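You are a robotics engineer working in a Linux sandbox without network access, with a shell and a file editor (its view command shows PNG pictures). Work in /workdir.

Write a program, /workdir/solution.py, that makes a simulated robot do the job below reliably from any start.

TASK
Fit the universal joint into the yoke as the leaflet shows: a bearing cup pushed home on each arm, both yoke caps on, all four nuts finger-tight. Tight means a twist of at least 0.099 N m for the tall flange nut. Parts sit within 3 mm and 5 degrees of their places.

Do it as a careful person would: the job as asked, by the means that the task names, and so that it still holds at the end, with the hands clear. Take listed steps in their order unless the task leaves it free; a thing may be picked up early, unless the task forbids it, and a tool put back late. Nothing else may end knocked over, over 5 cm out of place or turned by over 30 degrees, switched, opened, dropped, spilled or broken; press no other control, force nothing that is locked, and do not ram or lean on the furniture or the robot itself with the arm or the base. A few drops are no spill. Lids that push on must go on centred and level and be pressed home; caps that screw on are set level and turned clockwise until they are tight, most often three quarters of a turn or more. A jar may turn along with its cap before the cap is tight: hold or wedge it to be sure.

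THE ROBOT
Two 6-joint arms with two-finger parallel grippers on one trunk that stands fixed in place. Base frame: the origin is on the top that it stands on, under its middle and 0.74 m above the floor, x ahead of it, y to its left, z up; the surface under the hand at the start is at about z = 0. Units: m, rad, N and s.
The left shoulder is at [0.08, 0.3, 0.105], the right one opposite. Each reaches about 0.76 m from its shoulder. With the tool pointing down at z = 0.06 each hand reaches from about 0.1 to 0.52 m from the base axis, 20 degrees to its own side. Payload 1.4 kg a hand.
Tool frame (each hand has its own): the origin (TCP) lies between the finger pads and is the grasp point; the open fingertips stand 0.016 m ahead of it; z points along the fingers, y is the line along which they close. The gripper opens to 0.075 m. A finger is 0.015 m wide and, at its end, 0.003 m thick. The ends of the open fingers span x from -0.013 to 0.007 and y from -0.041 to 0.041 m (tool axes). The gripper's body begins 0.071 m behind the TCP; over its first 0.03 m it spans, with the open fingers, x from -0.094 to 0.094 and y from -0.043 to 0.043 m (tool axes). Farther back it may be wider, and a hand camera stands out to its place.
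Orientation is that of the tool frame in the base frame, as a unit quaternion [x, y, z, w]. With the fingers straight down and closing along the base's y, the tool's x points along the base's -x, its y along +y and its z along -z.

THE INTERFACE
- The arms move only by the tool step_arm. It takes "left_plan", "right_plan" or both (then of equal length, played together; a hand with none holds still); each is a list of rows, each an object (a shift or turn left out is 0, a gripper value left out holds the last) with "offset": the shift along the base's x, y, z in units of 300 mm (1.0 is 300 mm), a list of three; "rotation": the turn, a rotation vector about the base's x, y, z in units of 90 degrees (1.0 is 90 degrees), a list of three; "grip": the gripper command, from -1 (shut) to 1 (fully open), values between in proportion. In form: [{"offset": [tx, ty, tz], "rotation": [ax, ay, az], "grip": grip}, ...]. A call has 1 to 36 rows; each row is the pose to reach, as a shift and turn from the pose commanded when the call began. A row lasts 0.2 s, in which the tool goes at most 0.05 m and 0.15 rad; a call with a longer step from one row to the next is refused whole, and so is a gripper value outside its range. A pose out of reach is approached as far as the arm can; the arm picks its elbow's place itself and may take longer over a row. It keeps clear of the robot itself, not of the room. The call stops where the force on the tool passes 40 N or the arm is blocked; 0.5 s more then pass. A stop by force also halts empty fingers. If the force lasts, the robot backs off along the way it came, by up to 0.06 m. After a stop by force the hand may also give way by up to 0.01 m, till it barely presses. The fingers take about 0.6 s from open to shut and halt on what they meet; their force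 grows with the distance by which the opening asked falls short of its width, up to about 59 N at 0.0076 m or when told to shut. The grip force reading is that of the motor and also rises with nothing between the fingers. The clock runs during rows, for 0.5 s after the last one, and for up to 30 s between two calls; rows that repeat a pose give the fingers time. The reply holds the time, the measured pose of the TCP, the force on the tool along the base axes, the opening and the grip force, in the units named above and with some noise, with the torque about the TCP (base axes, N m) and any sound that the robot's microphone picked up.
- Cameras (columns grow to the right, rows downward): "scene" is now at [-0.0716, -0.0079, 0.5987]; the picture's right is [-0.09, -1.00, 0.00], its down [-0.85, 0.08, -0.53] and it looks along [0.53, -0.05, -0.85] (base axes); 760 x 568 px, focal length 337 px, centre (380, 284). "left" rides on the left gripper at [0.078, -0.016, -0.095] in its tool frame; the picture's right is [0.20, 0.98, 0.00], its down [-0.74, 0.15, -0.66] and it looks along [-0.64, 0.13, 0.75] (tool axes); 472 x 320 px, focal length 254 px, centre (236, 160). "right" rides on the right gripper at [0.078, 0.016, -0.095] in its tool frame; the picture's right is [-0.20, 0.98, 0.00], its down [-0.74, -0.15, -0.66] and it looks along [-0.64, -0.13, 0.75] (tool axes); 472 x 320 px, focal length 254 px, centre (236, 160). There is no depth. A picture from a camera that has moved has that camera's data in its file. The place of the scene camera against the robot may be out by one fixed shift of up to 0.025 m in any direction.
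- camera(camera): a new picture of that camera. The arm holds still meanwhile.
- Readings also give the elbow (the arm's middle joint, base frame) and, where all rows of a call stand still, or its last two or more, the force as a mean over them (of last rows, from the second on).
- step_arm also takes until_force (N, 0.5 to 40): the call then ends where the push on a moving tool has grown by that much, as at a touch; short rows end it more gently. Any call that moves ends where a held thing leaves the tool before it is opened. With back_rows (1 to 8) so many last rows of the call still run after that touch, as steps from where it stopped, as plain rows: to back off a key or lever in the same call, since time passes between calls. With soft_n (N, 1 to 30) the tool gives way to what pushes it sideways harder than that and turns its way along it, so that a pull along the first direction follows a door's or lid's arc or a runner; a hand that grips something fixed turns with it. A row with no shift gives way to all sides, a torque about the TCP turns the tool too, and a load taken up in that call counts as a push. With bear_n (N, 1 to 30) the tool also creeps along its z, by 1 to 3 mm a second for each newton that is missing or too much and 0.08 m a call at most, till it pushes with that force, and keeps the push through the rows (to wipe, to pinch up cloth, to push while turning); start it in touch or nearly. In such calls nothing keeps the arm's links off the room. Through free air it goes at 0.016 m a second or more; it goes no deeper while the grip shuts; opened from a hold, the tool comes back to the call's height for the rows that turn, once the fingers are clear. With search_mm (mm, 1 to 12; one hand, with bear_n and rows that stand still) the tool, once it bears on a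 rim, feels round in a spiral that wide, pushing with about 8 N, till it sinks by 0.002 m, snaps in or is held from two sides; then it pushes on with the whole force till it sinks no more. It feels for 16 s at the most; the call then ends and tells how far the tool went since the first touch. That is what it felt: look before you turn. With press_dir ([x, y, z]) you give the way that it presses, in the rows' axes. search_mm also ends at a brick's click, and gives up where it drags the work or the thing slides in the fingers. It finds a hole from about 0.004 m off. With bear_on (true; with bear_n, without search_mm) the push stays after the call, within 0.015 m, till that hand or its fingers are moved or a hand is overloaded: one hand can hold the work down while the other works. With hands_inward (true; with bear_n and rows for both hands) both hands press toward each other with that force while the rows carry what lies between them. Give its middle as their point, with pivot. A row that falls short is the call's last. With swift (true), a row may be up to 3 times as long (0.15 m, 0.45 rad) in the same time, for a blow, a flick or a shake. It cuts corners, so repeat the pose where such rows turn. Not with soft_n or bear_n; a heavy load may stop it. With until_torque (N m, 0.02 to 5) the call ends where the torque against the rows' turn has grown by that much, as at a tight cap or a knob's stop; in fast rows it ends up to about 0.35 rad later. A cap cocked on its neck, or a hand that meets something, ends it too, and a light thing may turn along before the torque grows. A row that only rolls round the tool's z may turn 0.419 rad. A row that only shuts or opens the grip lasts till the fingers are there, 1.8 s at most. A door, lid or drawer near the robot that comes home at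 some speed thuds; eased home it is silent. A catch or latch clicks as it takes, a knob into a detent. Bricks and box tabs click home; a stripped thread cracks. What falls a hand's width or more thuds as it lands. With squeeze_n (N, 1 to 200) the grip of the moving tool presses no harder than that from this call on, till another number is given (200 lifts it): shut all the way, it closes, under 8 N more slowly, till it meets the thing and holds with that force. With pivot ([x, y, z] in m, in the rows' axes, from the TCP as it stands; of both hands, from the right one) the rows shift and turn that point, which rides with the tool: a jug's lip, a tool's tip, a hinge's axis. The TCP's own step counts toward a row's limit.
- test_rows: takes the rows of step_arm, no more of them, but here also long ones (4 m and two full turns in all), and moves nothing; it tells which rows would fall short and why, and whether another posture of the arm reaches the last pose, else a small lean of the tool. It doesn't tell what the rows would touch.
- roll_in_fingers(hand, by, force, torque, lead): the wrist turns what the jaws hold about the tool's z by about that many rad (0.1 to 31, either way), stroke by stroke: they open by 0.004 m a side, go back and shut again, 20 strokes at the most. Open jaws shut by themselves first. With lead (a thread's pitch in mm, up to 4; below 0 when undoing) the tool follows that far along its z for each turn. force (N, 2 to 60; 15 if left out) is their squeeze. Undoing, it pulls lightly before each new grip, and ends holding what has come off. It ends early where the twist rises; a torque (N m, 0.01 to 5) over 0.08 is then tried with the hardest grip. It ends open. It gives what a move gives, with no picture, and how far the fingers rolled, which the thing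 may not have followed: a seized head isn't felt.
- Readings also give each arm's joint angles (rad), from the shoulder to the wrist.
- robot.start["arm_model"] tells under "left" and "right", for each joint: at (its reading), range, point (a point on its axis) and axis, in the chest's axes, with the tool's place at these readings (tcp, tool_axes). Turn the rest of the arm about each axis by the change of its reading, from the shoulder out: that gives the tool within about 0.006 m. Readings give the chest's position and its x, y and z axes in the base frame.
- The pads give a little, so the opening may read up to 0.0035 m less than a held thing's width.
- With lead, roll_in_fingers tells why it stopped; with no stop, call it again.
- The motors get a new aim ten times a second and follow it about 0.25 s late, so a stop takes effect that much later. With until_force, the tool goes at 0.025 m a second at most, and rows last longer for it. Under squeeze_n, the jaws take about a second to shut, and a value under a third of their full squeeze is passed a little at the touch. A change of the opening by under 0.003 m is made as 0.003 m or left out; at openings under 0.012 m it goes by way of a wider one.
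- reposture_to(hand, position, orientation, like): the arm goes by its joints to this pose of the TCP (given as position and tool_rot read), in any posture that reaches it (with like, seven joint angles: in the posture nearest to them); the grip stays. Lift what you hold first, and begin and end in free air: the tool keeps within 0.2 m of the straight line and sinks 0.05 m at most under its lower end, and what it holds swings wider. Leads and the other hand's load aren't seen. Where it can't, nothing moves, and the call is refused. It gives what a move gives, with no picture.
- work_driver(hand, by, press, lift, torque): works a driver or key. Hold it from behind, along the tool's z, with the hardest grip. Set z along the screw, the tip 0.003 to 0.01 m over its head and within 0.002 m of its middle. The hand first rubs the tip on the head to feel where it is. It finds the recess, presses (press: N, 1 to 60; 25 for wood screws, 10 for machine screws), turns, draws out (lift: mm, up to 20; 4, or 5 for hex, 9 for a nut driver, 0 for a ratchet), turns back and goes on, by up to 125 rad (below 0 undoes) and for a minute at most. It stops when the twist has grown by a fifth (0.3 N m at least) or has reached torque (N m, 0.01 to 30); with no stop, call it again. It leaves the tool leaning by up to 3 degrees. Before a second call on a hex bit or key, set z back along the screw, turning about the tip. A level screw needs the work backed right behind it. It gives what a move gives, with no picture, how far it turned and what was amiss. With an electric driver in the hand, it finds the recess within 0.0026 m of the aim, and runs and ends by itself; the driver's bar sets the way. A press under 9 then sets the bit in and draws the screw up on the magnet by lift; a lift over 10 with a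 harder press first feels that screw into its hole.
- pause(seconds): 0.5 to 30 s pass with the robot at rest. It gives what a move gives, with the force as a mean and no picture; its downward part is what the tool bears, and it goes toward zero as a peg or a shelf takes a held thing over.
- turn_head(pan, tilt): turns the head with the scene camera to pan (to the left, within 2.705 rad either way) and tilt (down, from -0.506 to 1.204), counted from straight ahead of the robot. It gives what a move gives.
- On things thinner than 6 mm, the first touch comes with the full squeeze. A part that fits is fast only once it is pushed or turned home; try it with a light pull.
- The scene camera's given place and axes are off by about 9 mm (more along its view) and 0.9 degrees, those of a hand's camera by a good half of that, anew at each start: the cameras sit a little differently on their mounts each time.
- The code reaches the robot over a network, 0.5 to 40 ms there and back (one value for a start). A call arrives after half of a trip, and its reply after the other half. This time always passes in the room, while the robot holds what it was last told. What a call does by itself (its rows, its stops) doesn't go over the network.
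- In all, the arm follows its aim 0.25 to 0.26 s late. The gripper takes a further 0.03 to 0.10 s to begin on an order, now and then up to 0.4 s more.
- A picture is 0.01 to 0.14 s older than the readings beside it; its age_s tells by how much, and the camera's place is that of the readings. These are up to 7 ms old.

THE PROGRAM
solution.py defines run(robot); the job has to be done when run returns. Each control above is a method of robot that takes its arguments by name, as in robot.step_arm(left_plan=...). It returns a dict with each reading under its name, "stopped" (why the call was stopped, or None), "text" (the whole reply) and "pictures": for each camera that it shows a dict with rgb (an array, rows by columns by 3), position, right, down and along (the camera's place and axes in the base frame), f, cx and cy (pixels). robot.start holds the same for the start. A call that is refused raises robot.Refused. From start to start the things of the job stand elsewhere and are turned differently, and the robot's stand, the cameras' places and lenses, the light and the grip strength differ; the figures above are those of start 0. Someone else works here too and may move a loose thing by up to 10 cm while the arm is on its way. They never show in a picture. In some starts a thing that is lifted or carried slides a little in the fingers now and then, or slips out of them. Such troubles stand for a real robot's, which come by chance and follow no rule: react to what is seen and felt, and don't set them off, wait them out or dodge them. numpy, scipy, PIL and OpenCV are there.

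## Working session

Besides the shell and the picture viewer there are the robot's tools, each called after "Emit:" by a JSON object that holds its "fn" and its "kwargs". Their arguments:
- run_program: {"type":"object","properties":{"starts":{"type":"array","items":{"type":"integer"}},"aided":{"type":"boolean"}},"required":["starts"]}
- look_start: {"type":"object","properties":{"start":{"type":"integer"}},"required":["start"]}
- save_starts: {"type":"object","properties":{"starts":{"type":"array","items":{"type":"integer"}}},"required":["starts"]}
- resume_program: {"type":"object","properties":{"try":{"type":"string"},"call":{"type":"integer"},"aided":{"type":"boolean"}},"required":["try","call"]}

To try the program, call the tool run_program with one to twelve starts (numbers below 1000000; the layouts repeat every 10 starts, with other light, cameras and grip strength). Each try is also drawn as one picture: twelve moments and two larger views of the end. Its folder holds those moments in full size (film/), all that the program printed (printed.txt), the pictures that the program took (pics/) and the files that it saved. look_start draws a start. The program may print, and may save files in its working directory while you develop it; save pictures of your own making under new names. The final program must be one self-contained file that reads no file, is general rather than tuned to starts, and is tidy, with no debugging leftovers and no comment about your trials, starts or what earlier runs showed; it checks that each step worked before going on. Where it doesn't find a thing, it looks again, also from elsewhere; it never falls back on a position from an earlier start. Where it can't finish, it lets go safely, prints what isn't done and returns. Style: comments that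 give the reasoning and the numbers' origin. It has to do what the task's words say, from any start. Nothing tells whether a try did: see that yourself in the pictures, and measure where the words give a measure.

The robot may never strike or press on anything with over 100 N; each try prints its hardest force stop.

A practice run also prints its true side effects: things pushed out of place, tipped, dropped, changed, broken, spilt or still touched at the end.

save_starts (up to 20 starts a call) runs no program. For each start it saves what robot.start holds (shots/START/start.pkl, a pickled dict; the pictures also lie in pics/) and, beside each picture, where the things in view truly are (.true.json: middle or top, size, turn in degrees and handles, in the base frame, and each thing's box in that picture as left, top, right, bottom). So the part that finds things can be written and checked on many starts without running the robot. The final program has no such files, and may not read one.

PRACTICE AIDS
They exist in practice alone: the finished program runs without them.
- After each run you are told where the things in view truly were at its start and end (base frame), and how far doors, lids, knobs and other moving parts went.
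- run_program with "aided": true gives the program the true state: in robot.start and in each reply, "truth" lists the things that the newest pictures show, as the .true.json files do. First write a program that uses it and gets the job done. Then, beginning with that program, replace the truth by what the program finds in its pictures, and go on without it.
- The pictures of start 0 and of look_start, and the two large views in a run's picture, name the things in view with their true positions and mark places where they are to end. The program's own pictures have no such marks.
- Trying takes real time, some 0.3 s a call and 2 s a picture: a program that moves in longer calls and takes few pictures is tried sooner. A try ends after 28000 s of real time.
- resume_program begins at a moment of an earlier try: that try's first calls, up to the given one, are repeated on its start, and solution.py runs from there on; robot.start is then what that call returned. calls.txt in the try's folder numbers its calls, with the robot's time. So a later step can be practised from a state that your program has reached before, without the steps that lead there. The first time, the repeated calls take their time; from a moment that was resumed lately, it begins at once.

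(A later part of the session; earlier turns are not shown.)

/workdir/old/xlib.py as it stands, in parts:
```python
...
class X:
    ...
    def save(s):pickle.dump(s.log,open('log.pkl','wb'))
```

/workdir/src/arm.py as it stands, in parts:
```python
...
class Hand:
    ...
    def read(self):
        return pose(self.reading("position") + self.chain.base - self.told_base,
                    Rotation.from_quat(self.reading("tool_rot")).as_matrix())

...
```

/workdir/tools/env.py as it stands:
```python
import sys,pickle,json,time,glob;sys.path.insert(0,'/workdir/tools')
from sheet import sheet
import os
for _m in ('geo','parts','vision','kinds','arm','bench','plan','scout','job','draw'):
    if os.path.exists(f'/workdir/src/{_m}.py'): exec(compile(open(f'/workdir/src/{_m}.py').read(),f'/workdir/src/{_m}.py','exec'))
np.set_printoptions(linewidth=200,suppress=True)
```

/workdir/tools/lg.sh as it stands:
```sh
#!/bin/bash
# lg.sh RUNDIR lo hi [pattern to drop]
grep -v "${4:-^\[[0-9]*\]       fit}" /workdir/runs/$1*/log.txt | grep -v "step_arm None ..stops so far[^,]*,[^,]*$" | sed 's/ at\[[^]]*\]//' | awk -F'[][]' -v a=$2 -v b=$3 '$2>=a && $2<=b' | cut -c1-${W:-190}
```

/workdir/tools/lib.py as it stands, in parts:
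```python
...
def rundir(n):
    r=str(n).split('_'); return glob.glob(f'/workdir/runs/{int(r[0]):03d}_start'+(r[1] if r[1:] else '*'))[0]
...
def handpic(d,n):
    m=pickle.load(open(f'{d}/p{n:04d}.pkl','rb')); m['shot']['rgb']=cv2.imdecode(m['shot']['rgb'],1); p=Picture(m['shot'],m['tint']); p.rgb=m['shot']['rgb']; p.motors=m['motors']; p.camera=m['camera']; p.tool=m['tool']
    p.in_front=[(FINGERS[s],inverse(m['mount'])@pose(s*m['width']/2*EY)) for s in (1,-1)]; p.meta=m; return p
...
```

View /workdir/v/a.png

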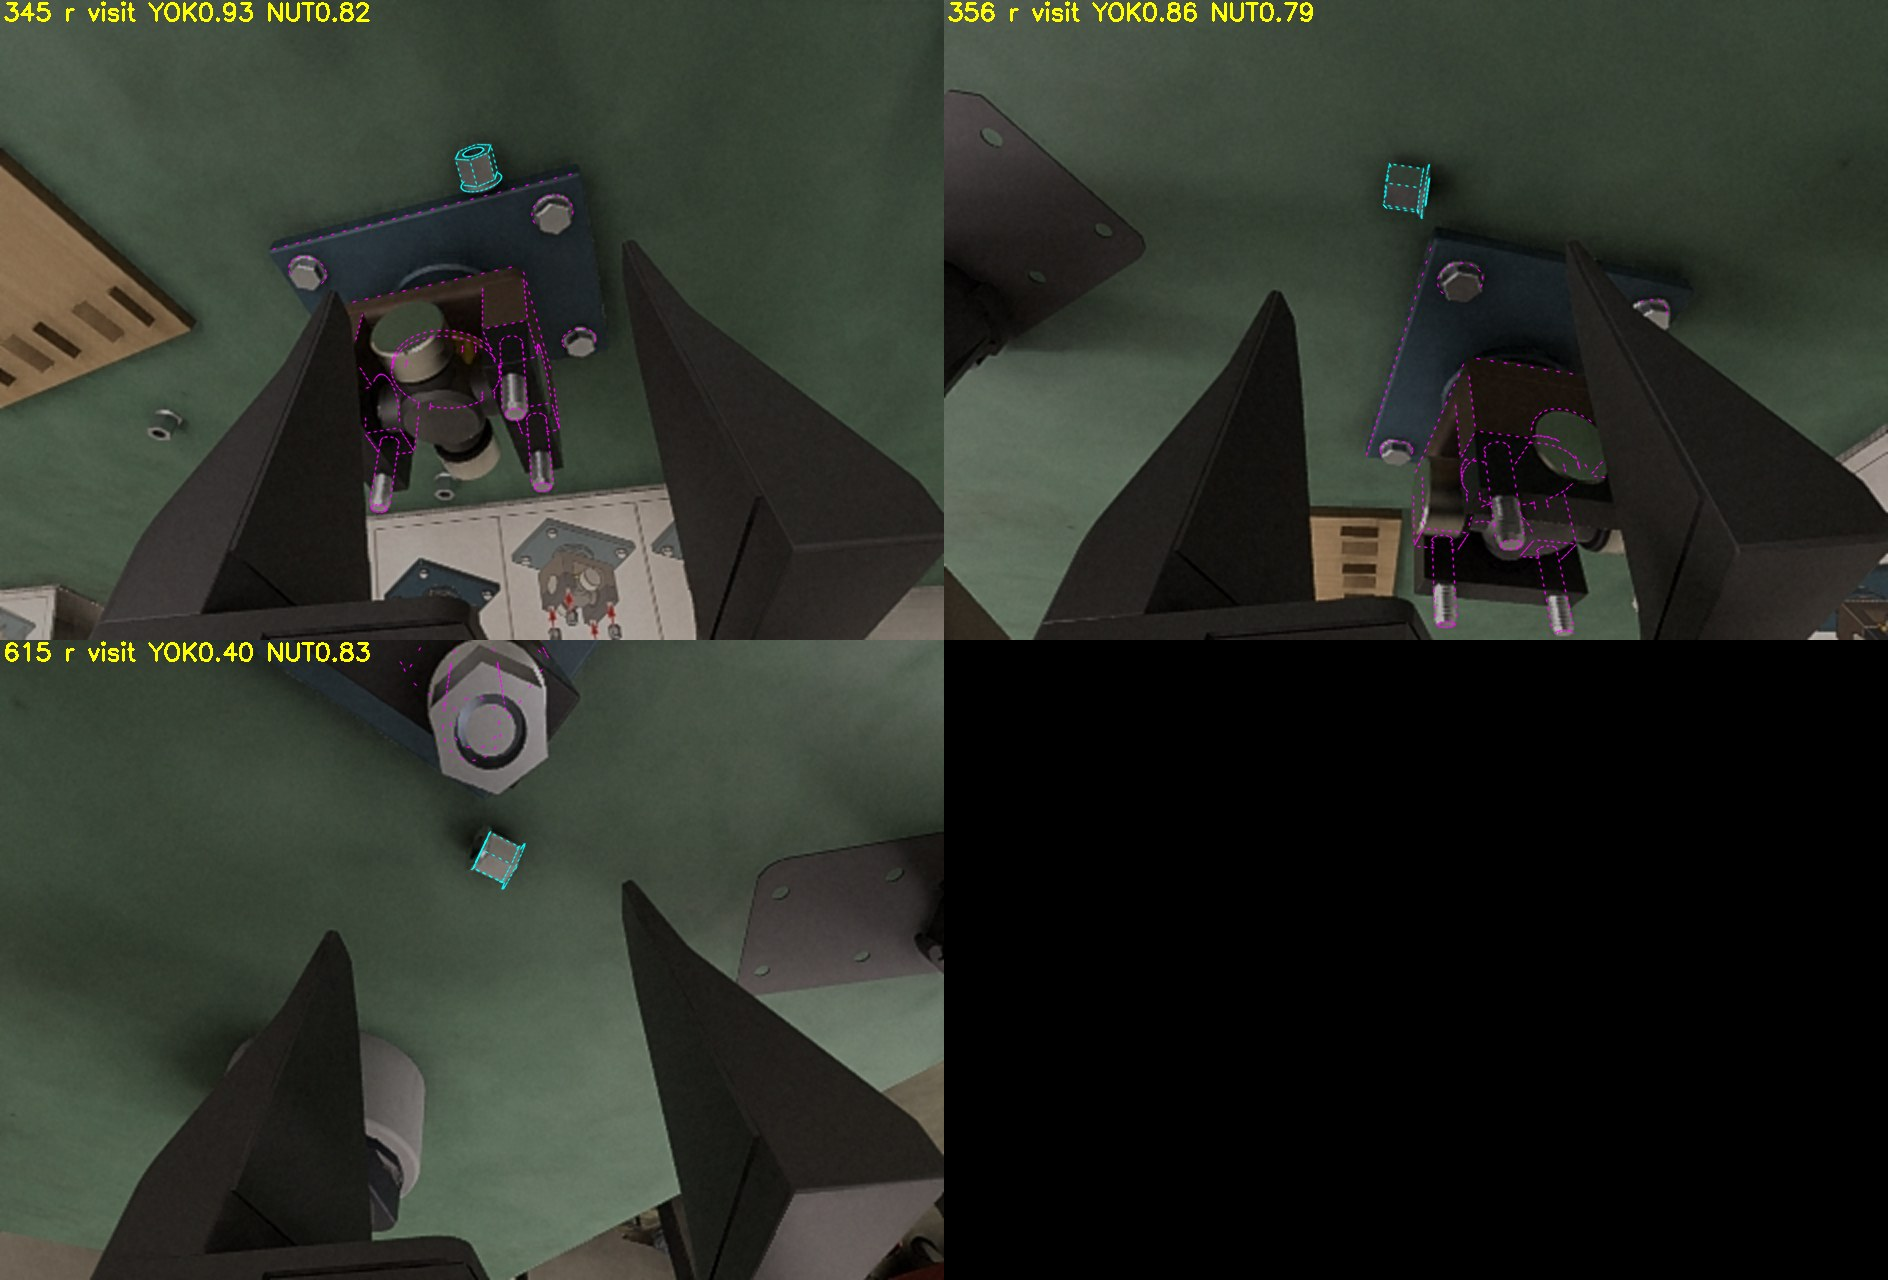

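```bash
cd /workdir && grep -n "def " src/bench.py && awk '/def locate/,/def glimpses/' src/bench.py | head -120; W=200 tools/lg.sh 048_start70 615 646 | grep -v "fit YOKE" | head -70
```

```text
11:def opened(mask, pixels):
16:def grown(mask, pixels):
20:def distance_from(mask):
26:def nearest_value(values, known):
31:def column_distance(beside, above):
35:def settled(place, before):
42:    def __init__(self, kind, place):
52:    def __init__(self, yoke):
63:    def index(self, points):
66:    def near(self, point, radius):
69:    def assembly(self, without=None):
72:    def sample(self, picture, image):
80:    def gather(self, pictures, test, hidden, robot):
88:    def find_leaflet(self, pictures, robot):
103:    def find_walls(self, pictures, robot):
105:        def is_pale(picture):
119:    def chart(self, picture):
149:    def clear_round(self, thing):
156:    def enter(self, thing):
161:    def known(self, kind):
164:    def forget(self, point, radius):
175:    def hiding_places(self, kind, hint):
186:    def refresh(self):
192:    def footing(self, picture, shape, place):
202:    def blobs(self):
210:    def glimpses(self, kind):
219:    def locate(self, picture, kind, place, radius, tilts=(), spread=20, tries=1):
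236:    def sweep(self, picture, kind):
249:    def identify(self, picture, point, sought=None, allowance=0.0):
278:    def sight(self, picture, expected, carried=(), rough=False):
291:    def distance(self, points, without=None):
308:def find_yoke(picture):
    def locate(self, picture, kind, place, radius, tilts=(), spread=20, tries=1):
        """The merit and the match of a loose part that shows within so many metres of a pose.

        Along the line of sight it may be off by the spread (mm). With a merit above 1 the part is there.
        A large part counts for more, as its edges are less likely to fit by chance.
        """
        pieces, others, ray = single(kind.shape), self.assembly(), (place - picture.camera)[:3, 3]
        turns = [angle * DEG * EZ for angle in (-4, 0, 4)] + list(tilts)
        places = [nudged(place, np.r_[unit(ray) * depth * MM, vector]) for depth in (-4, 0, 4) for vector in turns]
        firmness, results = belief([spread, spread, 2.5], [10, 10, 5] if len(tilts) else [0.7, 0.7, 5]), [(0.0, None)]
        for _, start in picture.search(pieces, places, 2 + int(radius * picture.f / size(ray)), others, alone=True)[:tries]:
            match = picture.fit(pieces, start, pose(place[:3, 3], start[:3, :3]), firmness, others)
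            score = picture.slide(picture.template(pieces, match.place, others, alone=True), 0)[0]
            if match.count > 30:
                results.append((match.share + score + 0.11 * math.log(kind.area / NUTS.area), match))
        return max(results, key=lambda result: result[0])

    def sweep(self, picture, kind):
        """Scores and points where a close picture looks like this kind of part, blob or no blob; the best of each tile."""
        bare, others = picture.seen_from(picture.camera), [(thing.kind.shape, thing.place) for thing in self.loose]
        taken = picture.cover(self.assembly() + self.leaflet + others, 0.002)
        for pixel in grid(range(40, picture.extent[0], 80), range(40, picture.extent[1], 80)):
            foot = picture.on_level(pixel, 0.01) - 0.006 * EZ
            if size(foot - picture.camera[:3, 3]) < 0.33:
                places = [lying_at(foot, yaw) @ rest for rest, period in kind.rests for yaw in np.arange(0, period, 15 * DEG)]
                for score, place in bare.search(single(kind.shape), places, 40, alone=True)[:1]:
                    x, y = picture.project(place[:3, 3]).astype(int)
                    if picture.visible(place[None, :3, 3])[0] and not taken[y, x]:
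                        yield score, place[:3, 3]

    def identify(self, picture, point, sought=None, allowance=0.0):
        """The part that a close picture shows at about this point, or None. It may lean on something.

        One of the kind sought may fall short in merit by the allowance. A cap needs more: the board's edge is much like one.
        """
        pixel, guesses = picture.project(point), []
        radius = int(0.022 * picture.f / size(point - picture.camera[:3, 3]))
        for kind in (kind for kind in KINDS if sum(thing.kind is kind for thing in self.fitted) < kind.count):
            found = []
            for rest, period in kind.looks:
                foot = picture.on_level(pixel, rest[2, 3] + 0.004) - rest[2, 3] * EZ     # between bench and board
                places = [lying_at(foot, yaw) @ rest for yaw in np.arange(0, period, 10 * DEG)]
                found += picture.search(single(kind.shape), places, radius, self.assembly(), alone=True)[:2]
            for _, start in sorted(found, key=lambda entry: -entry[0])[:4]:
                start = self.footing(picture, kind.shape, start)
                merit, match = self.locate(picture, kind, start, 0.003)
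                if match and YOKE.distance(carry(inverse(self.yoke), match.place[None, :3, 3]))[0] > 3 * MM:    # no bolt head
                    # A part that is half hidden, or a lying nut, is a few lines that many things have.
                    merit -= 0.5 * np.mean(~picture.visible(carry(start, kind.shape.corners), self.assembly()))
                    merit -= 0.1 * (kind is NUTS and abs(start[2, 2]) < 0.5)
                    guesses.append((merit, kind, settled(match.place, start)))
        merit, kind, place = max(guesses, key=lambda guess: guess[0], default=(0, None, None))
        if 0.6 < merit < 1.25:
            tilts = np.vstack([circle((0, 0, 0), EZ, angle * DEG, 8) for angle in (20, 40)])
            leaning, match = self.locate(picture, kind, place, 0.006, tilts)
            if leaning > max(merit, 1) + 0.2:
                merit, place = leaning, self.footing(picture, kind.shape, match.place)
        return Thing(kind, place) if merit > 1 + 0.25 * (kind is CAPS) - allowance * (kind is sought) else None

    def sight(self, picture, expected, carried=(), rough=False):
        """The yoke as a hand's picture shows it. The hand is off by a few mm; if rough, by up to 6 degrees and 20 mm."""
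        pieces = single(YOKE) + [(thing.kind.shape, inverse(self.yoke) @ thing.place) for thing in self.firm]
        others = [(thing.kind.shape, thing.place) for thing in self.fitted if thing not in self.firm] + list(carried)
        depths, angles, pixels, firmness, reaches = (((-20, -10, 0, 10, 20), (-6, 0, 6), 70, belief(20, 4), (10, 8, 6, 4, 3, 2, 2))
                                                     if rough else ((-4, 0, 4), (0,), 16, belief(3, 0.5), (3, 3, 2, 2)))
        places = [pose(picture.camera[:3, 2] * depth * MM) @ expected @ spin(angle * DEG * EZ) for depth in depths for angle in angles]
        starts = [start for _, start in picture.search(pieces, places, pixels, others, level=False)[:3 if rough else 2]]
        return max((picture.fit(pieces, start, expected, firmness, others, reaches) for start in starts or [expected]),
                   key=lambda match: match.share)

    # ---- room

    def distance(self, points, without=None):
        """How far each point is from the bench and from all on it. What is known less well counts as nearer."""
        room, cells = points[:, 2].copy(), self.index(points)
        for beside, top in self.layers:
            room = np.minimum(room, column_distance(beside[cells], points[:, 2] - top))
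        solids = [(*solid, 0.0) for solid in self.assembly(without)] + [(*solid, 0.008) for solid in self.leaflet]
        for thing in self.loose:
            if thing is not without:
                solids.append((thing.kind.shape, thing.place, 0.002))
            if thing.kind is CUPS and thing.place[2, 3] > 0.019:
                solids.append((CRADLE, lying_at(thing.place[:3, 3], heading(thing.place[:3, 0])), 0.0))
        for shape, place, doubt in solids:
            near = np.flatnonzero(np.linalg.norm(points - place[:3, 3], axis=1) - shape.reach - doubt < np.minimum(room, 0.09))
            room[near] = np.minimum(room[near], shape.distance(carry(inverse(place), points[near])) - doubt)
        return room


def find_yoke(picture):
    """The best match of the yoke round any yellow blob (its rest for the spider), or None."""
    _, _, boxes, middles = cv2.connectedComponentsWithStats((picture.like("yellow", 1.3) > 0.4).astype(np.uint8))
    found = []
    for middle in middles[1:][boxes[1:, 4] > 30]:
        point = picture.on_level(middle, (AXIS_HEIGHT - 12) * MM) * [1, 1, 0]
        if size(point) < 0.6:
            found += picture.search(single(YOKE), [lying_at(point, yaw * DEG) for yaw in range(-180, 0, 6)], 8)[:1]
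    score, start = max(found, key=lambda entry: entry[0], default=(0, None))
    if score < 0.12:
        return None
    return picture.fit(single(YOKE), start, start, belief([20, 20, 15], [0.5, 0.5, 10]), reaches=(4, 3, 3, 2, 2)).place
[615]    identify  [111.3 -97.1 8.0] nut 0.2000 -> nut[105.5 -98.4 7.6 35.3 110.0 104.4] truth [4 -4 -1] y-39.0 t93 (1.9s) 
[615] < inspect 
[615]    find nut [213.3 -115.8 -0.0] -> nut[105.5 -98.4 7.6 35.3 110.0 104.4] truth [4 -4 -1] y-39.0 t93 (3.0s) 
[615]    pick nut[105.5 -98.4 7.6 35.3 110.0 104.4] truth [4 -4 -1] y-39.0 t93 -> Choice(6.5 right w=0.015 short=None grasp[0.0 12.6 -2.0 69.3 69.3 -69.3])
[616]    open_to 0.0290 ->  (0.0s) w=29.8 g=0.0 F=[-0.1, -0.7, 0.5] M=[0.01, 0.04, 0.0]
[617]    travel ->  (0.2s) right miss[0.9 1.3 -0.3 -0.1 -0.5 0.2] q=[69 -1 122 61 -0 14] w=29.8 g=0.1 F=[-0.2, 0.0, 1.9] M=[0.01, -0.02, 0.03]
[618] > confirm  nut[105.5 -98.4 7.6 35.3 110.0 104.4] truth [4 -4 -1] y-39.0 t93 t=1135.0 real=2293
[618]    identify  [105.5 -98.4 7.6] ->  (1.6s) 
[618]       locate merit 0.70
[618] PRINT Working on the third nut: the nut is no longer where it was.
[618] > pick t=1135.0 real=2295
[618] > inspect [108.0 -99.3 8.0] nut 0.0000 t=1135.0 real=2295
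[618] > visit [108.0 -99.3 8.0] t=1135.0 real=2295
[620]    open_to 0.0750 ->  (0.0s) w=75.0 g=0.0 F=[0.8, 2.7, 1.4] M=[-0.03, 0.08, 0.03]
[621]    travel ->  (0.4s) right miss[-0.1 0.1 0.0 -0.3 0.2 0.0] q=[73 -18 131 58 12 52] w=75.0 g=0.0 F=[1.7, 1.7, 1.4] M=[-0.02, 0.05, 0.02]
[622]    identify  [120.0 -94.7 8.0] nut 0.2000 -> nut[102.5 -101.3 7.6 89.2 -30.9 -29.4] truth [7 -1 -1] y-39.0 t93 (1.8s) 
[622] < inspect 
[622]    find nut [105.5 -98.4 0.0] -> nut[102.5 -101.3 7.6 89.2 -30.9 -29.4] truth [7 -1 -1] y-39.0 t93 (3.0s) 
[622]    pick nut[102.5 -101.3 7.6 89.2 -30.9 -29.4] truth [7 -1 -1] y-39.0 t93 -> Choice(6.8 left w=0.015 short=None grasp[0.0 13.0 0.5 54.3 54.3 -77.6])
[622] > calibrate left t=1142.6 real=2310
[622] > park t=1142.6 real=2310
[623]    travel ->  (0.2s) right miss[1.8 0.0 0.4 -0.1 -0.4 -0.4] q=[-10 24 62 82 -1 -2] w=75.0 g=0.2 F=[-5.7, 0.9, -3.8] M=[0.0, -0.01, -0.08]
[624]    travel ->  (2.4s) left miss[-0.1 1.6 0.4 0.4 0.0 0.2] q=[-39 18 90 61 47 27] w=75.0 g=0.0 F=[0.0, 0.6, 2.0] M=[0.04, -0.02, -0.03]
[627]    travel ->  (0.3s) left miss[-0.1 -0.9 -0.7 0.1 -0.0 -0.4] q=[-92 26 82 65 -48 -100] w=75.0 g=0.2 F=[1.9, 5.7, -0.7] M=[0.01, 0.07, -0.02]
[630]    travel ->  (0.8s) left miss[-0.1 -0.2 -0.4 0.4 0.5 0.2] q=[-63 -8 125 24 16 86] w=75.0 g=0.1 F=[0.6, -3.0, 2.1] M=[0.06, 0.09, 0.03]
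[632]    travel ->  (0.2s) left miss[1.6 -0.6 0.9 -0.3 -1.0 -0.2] q=[-48 -4 115 37 34 43] w=75.0 g=0.0 F=[-3.2, 1.4, -1.7] M=[-0.02, -0.03, 0.0]
[634]    travel ->  (0.1s) left miss[-2.1 -0.7 0.4 -0.4 0.7 0.7] q=[-77 14 80 68 -8 64] w=75.0 g=0.1 F=[-1.2, 3.3, -2.8] M=[-0.09, 0.05, 0.02]
[637]    travel ->  (0.2s) left miss[1.1 1.6 -1.5 -0.1 -0.2 -1.0] q=[-58 9 90 59 12 -101] w=75.0 g=0.1 F=[1.5, -3.7, 1.2] M=[0.07, -0.04, -0.07]
[638] < calibrate errors [0.4 1.3 -0.9 -0.3 0.3 1.2 0.0 -0.7 1.8 2.5 0.0 0.0] base [-16.9 7.4 0.0] true [-11.7 4.2 0.0] mount [4.3 3.9 6.8 0.3 -0.1 -0.2] 0.97
[638] > pick t=1200.8 real=2409
[638]    find nut [105.5 -98.4 0.0] -> nut[102.5 -101.3 7.6 89.2 -30.9 -29.4] truth [7 -1 -1] y-39.0 t93 (0.0s) 
[638]    pick nut[102.5 -101.3 7.6 89.2 -30.9 -29.4] truth [7 -1 -1] y-39.0 t93 -> Choice(6.4 left w=0.015 short=None grasp[0.0 13.0 0.5 54.3 54.3 -77.6])
[639]    open_to 0.0290 ->  (0.0s) w=29.4 g=0.1 F=[0.5, 0.5, -0.1] M=[0.03, 0.01, -0.08]
[640]    travel ->  (0.2s) left miss[0.2 1.2 1.5 0.3 0.1 0.4] q=[-81 28 84 56 12 45] w=29.4 g=0.1 F=[-0.7, 4.9, -1.1] M=[0.05, -0.03, 0.01]
[641] > confirm  nut[102.5 -101.3 7.6 89.2 -30.9 -29.4] truth [7 -1 -1] y-39.0 t93 t=1210.3 real=2424
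[641]    identify  [102.5 -101.3 7.6] ->  (1.9s) 
[641]       locate merit 0.85
[641]    relocate -> [107.4 -100.6 7.5 87.7 -35.9 -34.0] (0.1s) truth [2 -2 -1] y-39.0 t93
[642]    glide ->  (0.0s) miss[-0.1 -0.5 -0.6 -0.1 -0.3 -0.3] w=29.4 g=0.0 F=[-0.3, 0.0, 2.1] M=[0.04, -0.02, 0.05]
[643]       locate merit 0.67
[643] PRINT Working on the third nut: the nut is no longer where it was.
[643] > pick t=1214.2 real=2434
[643] > inspect [316.0 -395.0 8.0] nut 0.0000 t=1214.2 real=2434
[643] > visit [316.0 -395.0 8.0] t=1214.2 real=2434
[643] > park t=1214.2 real=2434
[645]    open_to 0.0750 ->  (0.0s) w=75.0 g=0.0 F=[0.6, -0.3, -0.5] M=[-0.04, 0.01, 0.02]
[646]    travel ->  (0.8s) left miss[1.3 -1.0 2.2 0.0 -0.1 -0.1] q=[-0 -20 73 86 0 0] w=75.0 g=0.0 F=[1.4, 1.3, -0.2] M=[0.0, -0.05, -0.05]
```

```bash
cd /workdir && cat > tools/t94.py <<'EOF'
exec(open('/workdir/tools/lib.py').read())
ims=[]
for run,n in (('48_70',618),('48_70',641),('48_70',643),('48_70',788),('48_70',809),('48_60',752),('48_60',760),('48_60',762)):
    d=rundir(run); p=handpic(d,n); im=cv2.imread(f'{d}/d{n:04d}.jpg')[:,:,::-1]
    raw=cv2.resize(p.rgb,None,fx=2,fy=2,interpolation=cv2.INTER_CUBIC)
    c=((im[...,0]<60)&(im[...,1]>200)&(im[...,2]>200)); c[:30]=0; ys,xs=np.nonzero(c); y,x=int(ys.mean()),int(xs.mean())
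    y=min(max(y,70),570);x=min(max(x,70),870)
    a=np.vstack([np.clip(raw[y-70:y+70,x-70:x+70]*1.6,0,255).astype(np.uint8),im[y-70:y+70,x-70:x+70]]); ims.append(cv2.resize(a,None,fx=1.6,fy=1.6,interpolation=cv2.INTER_CUBIC))
Image.fromarray(np.hstack(ims)).save('/workdir/v/a.png')
EOF
python3 tools/t94.py
```

```text
/workdir/tools/t94.py:6: RuntimeWarning: Mean of empty slice.
  c=((im[...,0]<60)&(im[...,1]>200)&(im[...,2]>200)); c[:30]=0; ys,xs=np.nonzero(c); y,x=int(ys.mean()),int(xs.mean())
numpy/_core/_methods.py:144: RuntimeWarning: invalid value encountered in scalar divide
  ret = ret.dtype.type(ret / rcount)
Traceback (most recent call last):
  File "/workdir/tools/t94.py", line 6, in <module>
    c=((im[...,0]<60)&(im[...,1]>200)&(im[...,2]>200)); c[:30]=0; ys,xs=np.nonzero(c); y,x=int(ys.mean()),int(xs.mean())
                                                                                           ~~~^^^^^^^^^^^
ValueError: cannot convert float NaN to integer
```

View /workdir/v/a.png

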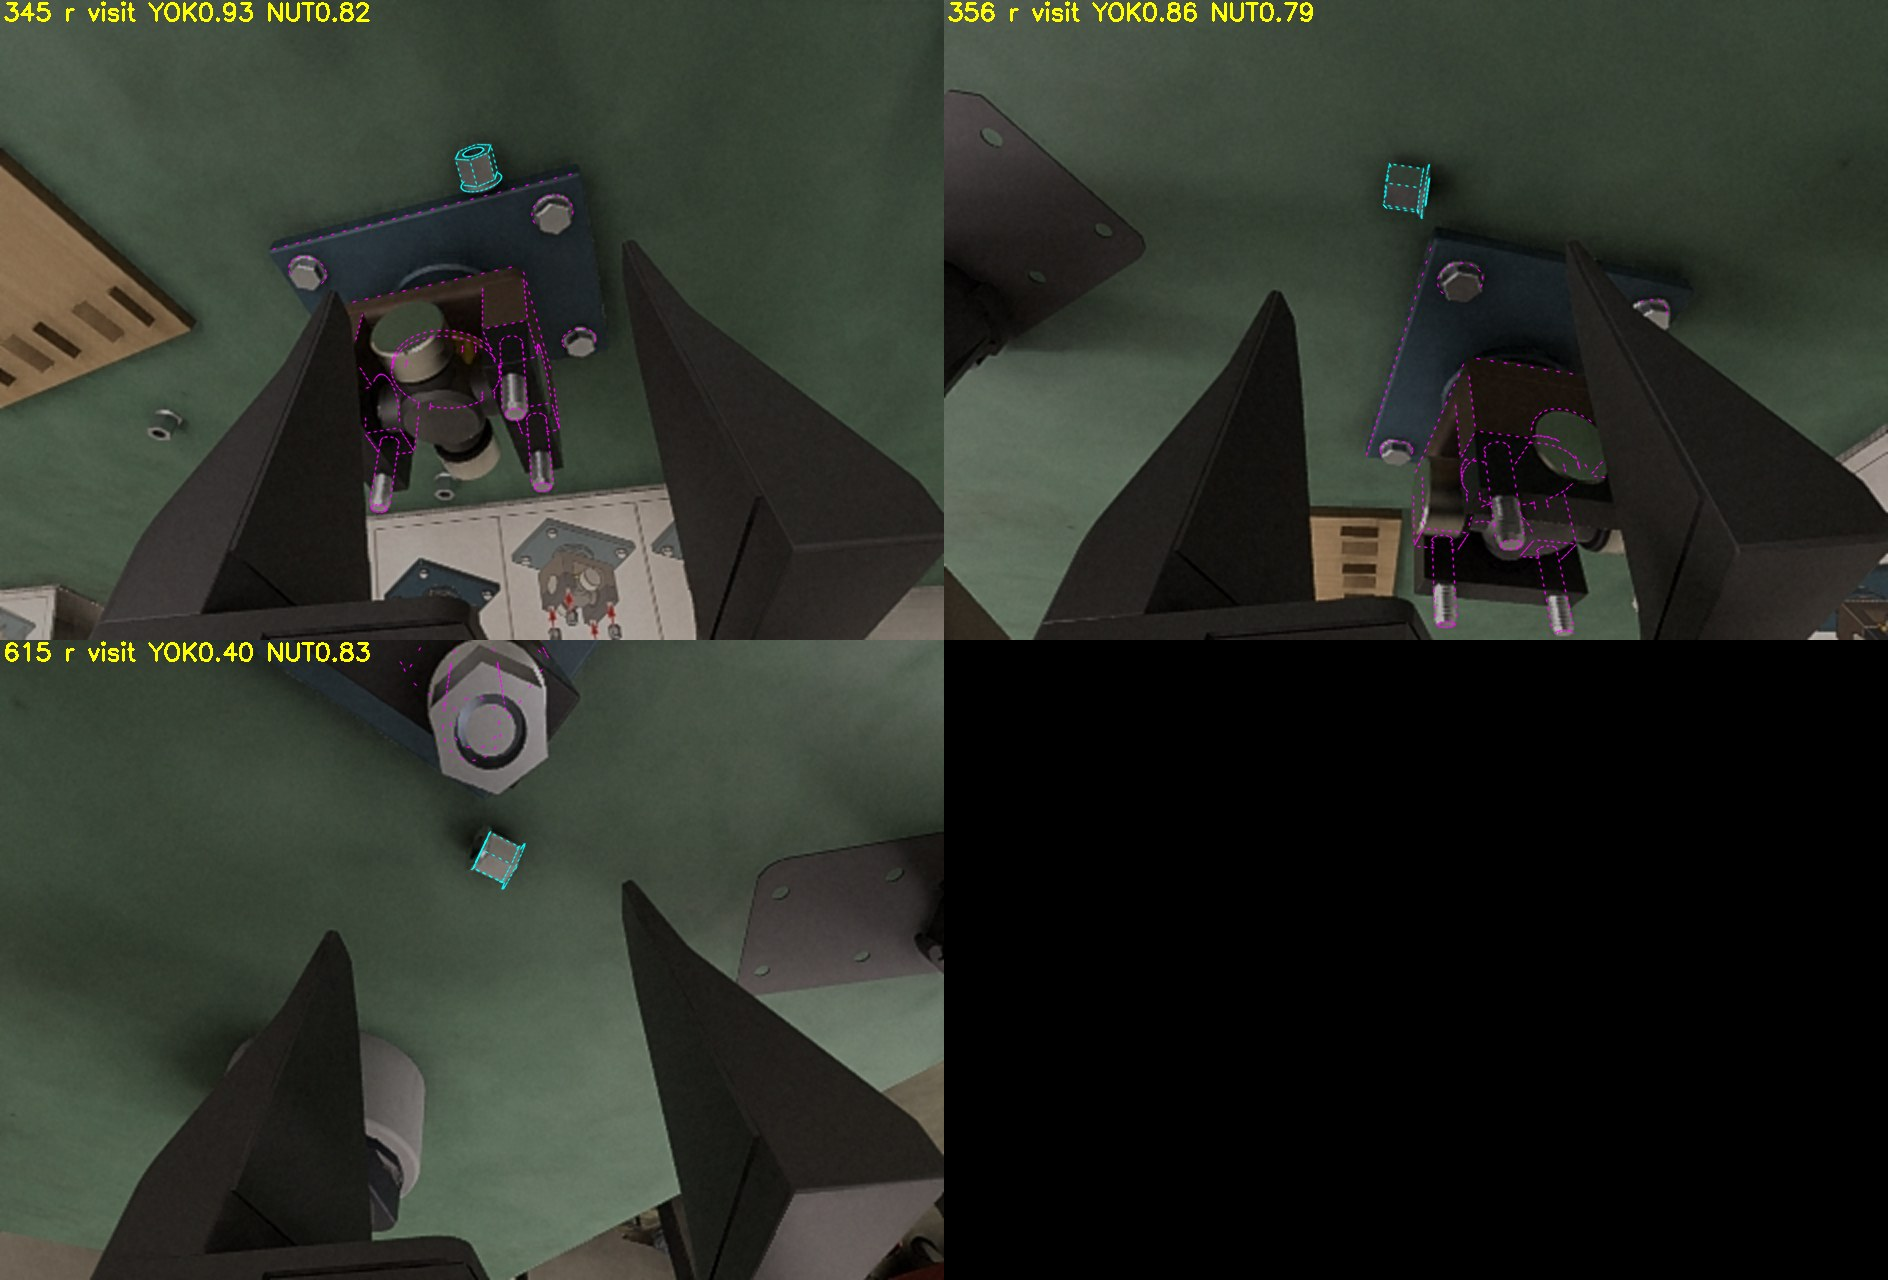

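```bash
cd /workdir && cat > tools/t94.py <<'EOF'
exec(open('/workdir/tools/lib.py').read())
ims=[]
for run,n in (('48_70',618),('48_70',641),('48_70',643),('48_70',788),('48_70',809),('48_60',752),('48_60',760),('48_60',762)):
    d=rundir(run); p=handpic(d,n); im=cv2.imread(f'{d}/d{n:04d}.jpg')[:,:,::-1]
    raw=cv2.resize(p.rgb,None,fx=2,fy=2,interpolation=cv2.INTER_CUBIC)
    c=((im[...,0].astype(int)+60<im[...,1])&(im[...,2].astype(int)>im[...,0].astype(int)+60)); c[:30]=0; ys,xs=np.nonzero(c); y,x=(int(np.median(ys)),int(np.median(xs))) if len(ys) else (250,470)
    y=min(max(y,70),570);x=min(max(x,70),870)
    a=np.vstack([np.clip(raw[y-70:y+70,x-70:x+70]*1.6,0,255).astype(np.uint8),im[y-70:y+70,x-70:x+70]]); ims.append(cv2.resize(a,None,fx=1.6,fy=1.6,interpolation=cv2.INTER_CUBIC))
Image.fromarray(np.hstack(ims)).save('/workdir/v/a.png')
EOF
python3 tools/t94.py
```

```text
(no output)
```

View /workdir/v/a.png

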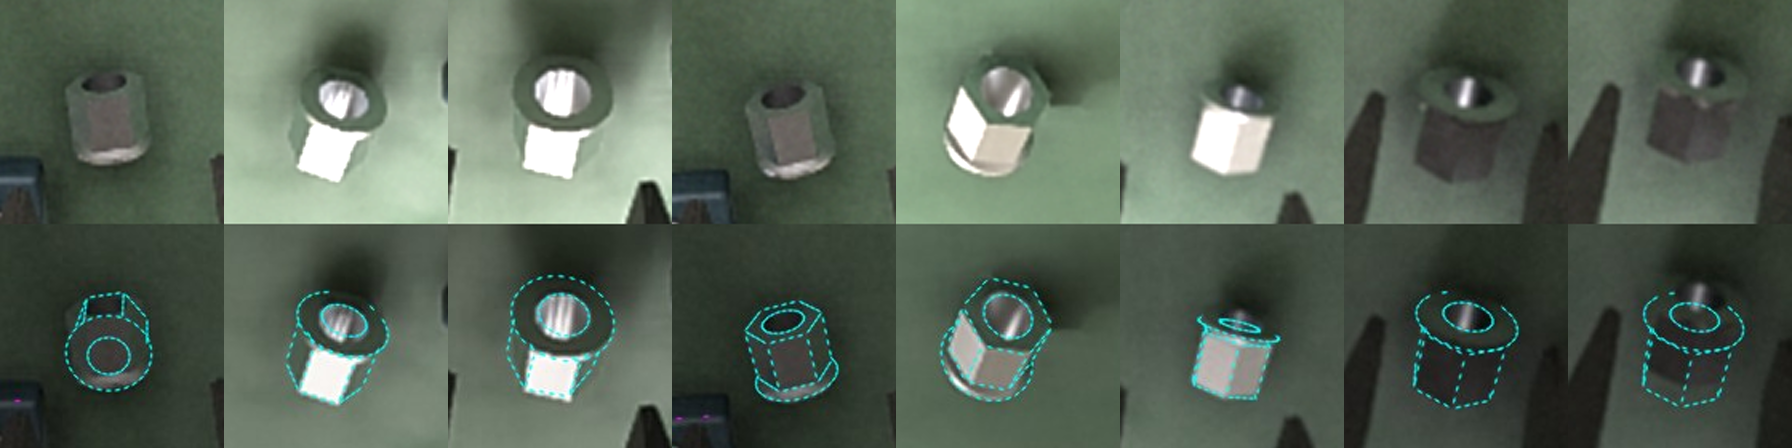

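```bash
cd /workdir && W=210 tools/lg.sh 048_start60 108 128 | grep -v "fit YOKE" | head -48; for s in 61 63 67; do grep "PRINT" runs/048_start$s/log.txt | cut -c1-150; done
```

```text
[108]    open_to 0.0750 ->  (0.0s) w=75.1 g=0.0 F=[-1.1, 1.6, -0.4] M=[0.01, -0.02, -0.06]
[109]    travel ->  (0.2s) right miss[-1.2 -2.1 1.4 -0.2 -0.0 0.4] q=[-22 26 62 82 -1 -3] w=75.1 g=0.1 F=[-5.0, 1.7, -3.5] M=[-0.07, -0.02, 0.07]
[110]    open_to 0.0410 ->  (0.0s) w=42.9 g=0.2 F=[0.2, 0.1, 0.4] M=[0.0, 0.02, -0.01]
[111]    travel ->  (0.3s) left miss[-0.1 -0.3 1.9 0.0 0.3 -0.2] q=[-85 20 94 65 -10 -86] w=40.0 g=0.2 F=[1.2, -0.8, 2.1] M=[0.05, 0.0, -0.04]
[112] > confirm  cup[76.4 -64.2 13.5 0.0 0.0 1.2] truth [2 -7 1] y90.0 t90 t=255.6 real=537
[112]    identify  [76.4 -64.2 13.5] -> cup[78.0 -67.7 13.3 0.0 0.0 -1.3] truth [1 -3 1] y90.0 t90 (3.1s) 
[112]       locate merit 1.21
[112]    relocate -> [78.0 -67.7 14.5 0.0 0.0 -0.9] (0.1s) truth [1 -3 -0] y90.0 t90
[113]    glide ->  (0.0s) miss[0.9 -0.6 -0.2 -0.3 -0.2 0.4] w=40.0 g=0.0 F=[-0.7, 0.1, 1.8] M=[0.01, -0.01, 0.06]
[114]       locate merit 1.26
[114]    relocate -> [77.6 -68.4 15.1 -0.0 0.1 -1.4] (0.1s) truth [1 -3 -1] y90.0 t90
[115]    glide ->  (0.0s) miss[-0.0 0.7 -0.2 0.0 -0.0 -0.1] w=40.0 g=0.1 F=[-1.0, 0.3, 2.3] M=[0.03, -0.03, 0.04]
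[116]       locate merit 1.24
[116]    relocate -> [78.1 -69.1 15.1 -0.0 0.1 -0.2] (0.1s) truth [1 -2 -1] y90.0 t90
[117]    open_to 0 ->  (0.0s) w=25.5 g=26.9 F=[-0.4, 4.8, 0.6] M=[-0.02, 0.01, 0.02]
[118]    open_to 0 ->  (0.0s) w=25.5 g=45.6 F=[-1.5, 4.9, 1.2] M=[-0.01, -0.01, 0.02]
[119]    glide ->  (0.0s) miss[-0.5 -0.7 -2.7 0.0 0.0 -0.1] w=25.5 g=46.0 F=[0.1, -0.5, -2.4] M=[-0.07, -0.01, 0.02]
[119] > put t=267.1 real=563
[120]    watch ->  (0.3s) held[-0.2 -0.1 0.8 -0.0 0.7 -0.1] off seat[175.2 58.9 -20.6] truth [1 -3 -1] y89.0 t90
[120]    put -> Choice(6.1 left w=None short=None  place[124.0 -40.0 13.5 0.0 0.0 -60.0]) (0.4s) 
[120] > put_down Choice(6.1 left w=None short=None  place[124.0 -40.0 13.5 0.0 0.0 -60.0]) t=267.1 real=564
[121]    travel ->  (0.3s) left miss[-0.6 -1.6 3.2 -0.3 0.3 0.0] q=[-78 15 100 54 -3 -18] w=25.5 g=45.6 F=[2.4, -1.6, 1.1] M=[-0.02, 0.03, 0.0]
[122]    watch ->  (0.2s) held[-0.3 -0.1 0.8 -0.0 0.5 -0.1] off seat[162.8 7.2 -14.2] truth [-0 -2 -1] y34.0 t91
[123]     step_arm stopped in row 5 (left hand): the held thing left the tool; the commanded pose is now the measured one ['stopped in row 5 (left hand): the held thing left the tool; the commanded pose is now 
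[123]    glide -> stopped in row 5 (left hand): the held thing left the tool; the commanded pose is now the measured one (0.0s) miss[-0.6 3.1 1.9 0.3 0.1 0.1] w=0.4 g=0.0 F=[0.5, 0.2, 0.0] M=[-0.01, 0.0, 0.04]
[124]    glide ->  (0.0s) miss[-0.1 0.2 -0.9 0.2 0.0 -0.3] w=0.4 g=0.0 F=[0.4, -0.5, -2.1] M=[-0.03, 0.02, 0.0]
[124] PRINT Working on the cup of the first saddle: the cup did not come down as it should.
[124] > put t=276.5 real=587
[125] PRINT Working on the cup of the first saddle: the cup has slipped out of the fingers.
[125] > pick t=276.5 real=592
[125] > inspect [251.2 -116.3 8.0] cup 0.0000 t=276.5 real=592
[125] > visit [251.2 -116.3 8.0] t=276.5 real=592
[126]    open_to 0.0750 ->  (0.0s) w=74.7 g=0.0 F=[-0.1, 2.4, -1.7] M=[-0.02, 0.01, -0.01]
[127]    travel ->  (0.2s) left miss[1.2 -0.0 0.5 0.1 -0.5 0.0] q=[-56 18 83 62 11 -57] w=74.7 g=0.1 F=[-4.4, 4.8, -3.2] M=[0.04, -0.12, -0.03]
[128]    identify  [250.7 -111.7 8.0] cup 0.0000 ->  (1.3s) 
[128]    identify  [203.0 5.2 17.5] -> cup[206.5 6.7 13.3 0.0 0.0 -60.6] truth [-1 0 1] y30.0 t90 (3.1s) 
[128] < inspect 
[128]    find cup [123.2 -36.6 0.0] -> cup[206.5 6.7 13.3 0.0 0.0 -60.6] truth [-1 0 1] y30.0 t90 (7.1s) 
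[128]    pick cup[206.5 6.7 13.3 0.0 0.0 -60.6] truth [-1 0 1] y30.0 t90 -> Choice(2.5 right w=0.027 short=None grasp[-8.0 0.0 12.6 180.0 0.0 0.0])
[128] > park t=286.2 real=617
[165] PRINT Working on the cup of the second saddle: the cup has slipped out of the fingers.
[404] PRINT Working on the first cap: stopped in row 10 (right hand): the held thing left the tool; the commanded pose is now the measured one.
[405] PRINT Working on the first cap: the cap has slipped out of the fingers.
[463] PRINT Working on the second cap: out of reach.
[490] PRINT Working on the second cap: the cap has slipped out of the fingers.
[699] PRINT Working on the second nut: the hand met something.
[1160] PRINT The joint is fitted and the nuts are tight.
[140] PRINT Working on the cup of the second saddle: the fingers did not close on the cup as they should.
[203] PRINT Working on the cup of the first free arm: the cup does not lie as it seemed to.
[918] PRINT The joint is fitted and the nuts are tight.
[598] PRINT Working on the first nut: the first nut jams before it is down.
[1034] PRINT The joint is fitted and the nuts are tight.
```

```bash
cd /workdir && W=210 tools/lg.sh 048_start61 458 466 | grep -v "fit YOKE" | head -24; echo; W=210 tools/lg.sh 048_start61 693 701 | grep -v "fit YOKE" | head -24; echo; W=210 tools/lg.sh 048_start63 132 141 | grep -v "fit YOKE" | head -26
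```

```text
[458] > inspect [26.7 -173.5 8.0] cap 0.0080 t=848.7 real=1857
[458] > visit [26.7 -173.5 8.0] t=848.7 real=1857
[459]    travel ->  (0.1s) left miss[-1.8 0.4 2.5 0.0 0.8 0.2] q=[-87 25 82 54 8 -68] w=74.9 g=0.1 F=[0.1, 3.7, 0.3] M=[0.08, 0.01, 0.02]
[460]    identify  [35.6 -172.6 8.0] cap 0.0080 -> cap[32.5 -177.1 8.0 14.5 120.0 120.0] truth [1 1 -0] y-13.0 t90 (2.4s) 
[460] < inspect 
[460]    find cap [224.8 -128.0 0.0] -> cap[32.5 -177.1 8.0 14.5 120.0 120.0] truth [1 1 -0] y-13.0 t90 (21.9s) 
[460]    pick cap[32.5 -177.1 8.0 14.5 120.0 120.0] truth [1 1 -0] y-13.0 t90 -> Choice(6.7 right w=0.066 short=None grasp[0.0 13.0 1.0 83.7 83.7 -58.6])
[460] > park t=852.2 real=1869
[461]    travel ->  (0.1s) left miss[2.9 -2.7 -2.3 -0.5 -0.7 -0.2] q=[-21 -7 88 78 1 -12] w=74.9 g=0.1 F=[1.7, -1.2, 0.5] M=[-0.02, -0.05, 0.03]
[462]     step_arm None ["right hand out of reach, approached as far as the arm can: row 29 (row 29: the arm would meet the robot's body; short by 0.007 m and 0.052 rad)"]
[463] PRINT Working on the second cap: out of reach.
[463] > pick t=869.9 real=1900
[463]    find cap [224.8 -128.0 0.0] -> cap[32.5 -177.1 8.0 14.5 120.0 120.0] truth [1 1 -0] y-13.0 t90 (0.0s) 
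[463]    pick cap[32.5 -177.1 8.0 14.5 120.0 120.0] truth [1 1 -0] y-13.0 t90 -> Choice(inf right w=0.016 short=None grasp[0.0 0.0 18.3 0.0 180.0 0.0])
[463]    shove cap[32.5 -177.1 8.0 14.5 120.0 120.0] truth [1 1 -0] y-13.0 t90 Choice(inf right w=0.016 short=None grasp[0.0 0.0 18.3 0.0 180.0 0.0]) -> Choice(8.4 left w=None short=[0.05196152 0.03       0.   
[463] > shove cap[32.5 -177.1 8.0 14.5 120.0 120.0] truth [1 1 -0] y-13.0 t90 Choice(8.4 left w=None short=[0.05196152 0.03       0.        ]  place[-6.5 -196.6 21.5 158.9 24.7 -25.3]) t=869.9 real=1902
[463] > park t=869.9 real=1902
[464]    travel ->  (0.2s) right miss[2.4 -1.6 2.3 -0.3 -0.1 -0.0] q=[-21 26 59 81 -2 0] w=74.5 g=0.0 F=[-5.3, 2.5, -4.0] M=[-0.03, 0.02, -0.05]
[465]    open_to 0.0000 ->  (0.0s) w=0.0 g=36.3 F=[-0.1, -0.2, -1.0] M=[0.01, -0.01, -0.01]
[466]    travel ->  (0.3s) left miss[1.9 0.2 1.9 -0.2 -0.7 -0.1] q=[-99 36 73 48 10 61] w=0.0 g=36.7 F=[1.2, -0.2, 1.4] M=[0.01, -0.06, -0.01]

[693]    travel ->  (0.2s) right miss[-0.1 -0.1 2.4 -0.0 0.1 -0.5] q=[19 -12 132 74 -5 19] w=74.9 g=0.0 F=[-2.5, -0.1, -1.0] M=[-0.05, 0.0, -0.01]
[694]    identify  [128.0 -245.4 8.0] nut 0.2000 -> nut[126.3 -247.0 6.5 0.0 0.0 17.0] truth [2 -1 1] y46.0 t0 (1.2s) 
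[694] < inspect 
[694]    find nut [224.8 -128.0 0.0] -> nut[126.3 -247.0 6.5 0.0 0.0 17.0] truth [2 -1 1] y46.0 t0 (2.1s) 
[694]    pick nut[126.3 -247.0 6.5 0.0 0.0 17.0] truth [2 -1 1] y46.0 t0 -> Choice(1.0 right w=0.013000000000000001 short=None grasp[1.6 -2.8 14.2 -76.4 -132.3 -20.5])
[695]    open_to 0.0270 ->  (0.0s) w=28.5 g=0.1 F=[-1.1, 0.8, -0.3] M=[-0.03, -0.02, -0.01]
[696]    travel ->  (0.2s) right miss[-0.6 -1.5 -1.9 -0.0 -0.2 0.6] q=[-8 -7 140 72 -16 31] w=28.5 g=0.1 F=[0.3, 0.1, 0.3] M=[-0.06, 0.02, 0.02]
[697] > confirm  nut[126.3 -247.0 6.5 0.0 0.0 17.0] truth [2 -1 1] y46.0 t0 t=1333.9 real=2860
[697]    identify  [126.3 -247.0 6.5] -> nut[120.5 -246.4 6.5 0.0 0.0 14.4] truth [8 -2 0] y46.0 t0 (1.3s) 
[697]       locate merit 1.46
[697]    relocate -> [120.5 -246.4 7.4 0.0 0.1 13.8] (0.1s) truth [8 -2 -0] y46.0 t0
[698]     step_arm None ["right hand out of reach, approached as far as the arm can: row 3 (row 3: the arm would meet the robot's body; short by 0.006 m and 0.017 rad)"]
[698]    glide -> out of reach (0.0s) miss[1.3 -0.3 5.6 -0.1 0.0 0.9] w=28.5 g=0.1 F=[1.1, -0.4, 1.4] M=[0.02, 0.01, 0.05]
[699]    glide ->  (0.0s) miss[1.7 2.4 -0.2 0.2 -0.3 -0.5] w=28.5 g=0.1 F=[0.3, 1.3, -1.5] M=[0.05, -0.07, -0.03]
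[699] PRINT Working on the second nut: the hand met something.
[699] > pick t=1338.1 real=2868
[699]    find nut [224.8 -128.0 0.0] -> nut[120.5 -246.4 6.5 0.0 0.0 13.8] truth [8 -2 1] y46.0 t0 (0.0s) 
[699]    pick nut[120.5 -246.4 6.5 0.0 0.0 13.8] truth [8 -2 1] y46.0 t0 -> Choice(2.1 right w=0.015 short=None grasp[4.9 -2.8 13.3 -44.1 -164.5 -3.9])
[700]    travel ->  (0.2s) right miss[-0.8 -1.3 0.6 0.4 0.2 0.5] q=[14 -21 140 70 -5 30] w=28.5 g=0.1 F=[1.6, 0.3, 0.3] M=[0.05, 0.0, 0.02]
[701] > confirm  nut[120.5 -246.4 6.5 0.0 0.0 13.8] truth [8 -2 1] y46.0 t0 t=1341.0 real=2873
[701]    identify  [120.5 -246.4 6.5] -> nut[124.9 -247.6 6.5 0.0 0.0 19.1] truth [4 -0 1] y46.0 t0 (1.2s) 
[701]       locate merit 1.31
[701]    relocate -> [124.9 -247.6 8.3 -0.1 -0.1 13.2] (0.1s) truth [4 -0 -1] y46.0 t0

[132]    travel ->  (0.2s) right miss[0.8 -0.1 0.2 0.0 0.3 -0.2] q=[-12 -5 124 43 -24 -51] w=40.3 g=0.1 F=[3.4, -1.0, 0.8] M=[-0.04, 0.1, -0.06]
[133] > confirm  cup[378.8 -305.2 21.3 0.0 0.0 43.3] truth [4 5 1] y-46.0 t90 t=280.1 real=633
[133]    identify  [378.8 -305.2 21.3] -> cup[379.4 -306.9 21.3 0.0 0.0 43.9] truth [3 7 1] y-46.0 t90 (3.0s) 
[133]       locate merit 1.36
[133]    relocate -> [379.4 -306.9 20.8 0.1 -0.2 43.8] (0.1s) truth [3 7 1] y-46.0 t90
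[134]    glide ->  (0.0s) miss[0.1 0.9 1.2 -0.2 -0.2 -0.3] w=40.3 g=0.0 F=[0.4, 1.2, 2.6] M=[-0.02, 0.02, -0.03]
[135]       locate merit 1.35
[135]    relocate -> [379.6 -306.2 20.2 0.0 -0.1 42.8] (0.2s) truth [3 6 2] y-46.0 t90
[136]    glide ->  (0.0s) miss[0.0 -0.8 0.6 -0.1 0.1 0.5] w=40.3 g=0.1 F=[-0.3, 1.8, 1.1] M=[-0.06, 0.06, -0.01]
[137]       locate merit 1.46
[137]    relocate -> [379.2 -306.5 20.1 -0.0 0.0 42.9] (0.3s) truth [3 6 2] y-46.0 t90
[138]    open_to 0 ->  (0.0s) w=27.1 g=27.1 F=[3.6, -0.7, 0.7] M=[-0.06, 0.12, 0.01]
[139]    open_to 0.0410 ->  (0.0s) w=41.3 g=0.1 F=[-3.6, 0.5, -1.4] M=[-0.02, -0.02, 0.01]
[140]    glide ->  (0.0s) miss[-0.3 -1.0 -1.6 -0.2 -0.1 0.2] w=41.3 g=0.0 F=[0.9, 0.1, -2.3] M=[-0.05, -0.01, -0.03]
[140] PRINT Working on the cup of the second saddle: the fingers did not close on the cup as they should.
[140] > pick t=290.2 real=660
[140] > inspect [364.0 -296.0 8.0] cup 0.0000 t=290.2 real=660
[140] > visit [364.0 -296.0 8.0] t=290.2 real=660
[141]    open_to 0.0750 ->  (0.0s) w=74.9 g=0.1 F=[-0.4, 1.8, -0.1] M=[-0.09, 0.0, -0.05]
```

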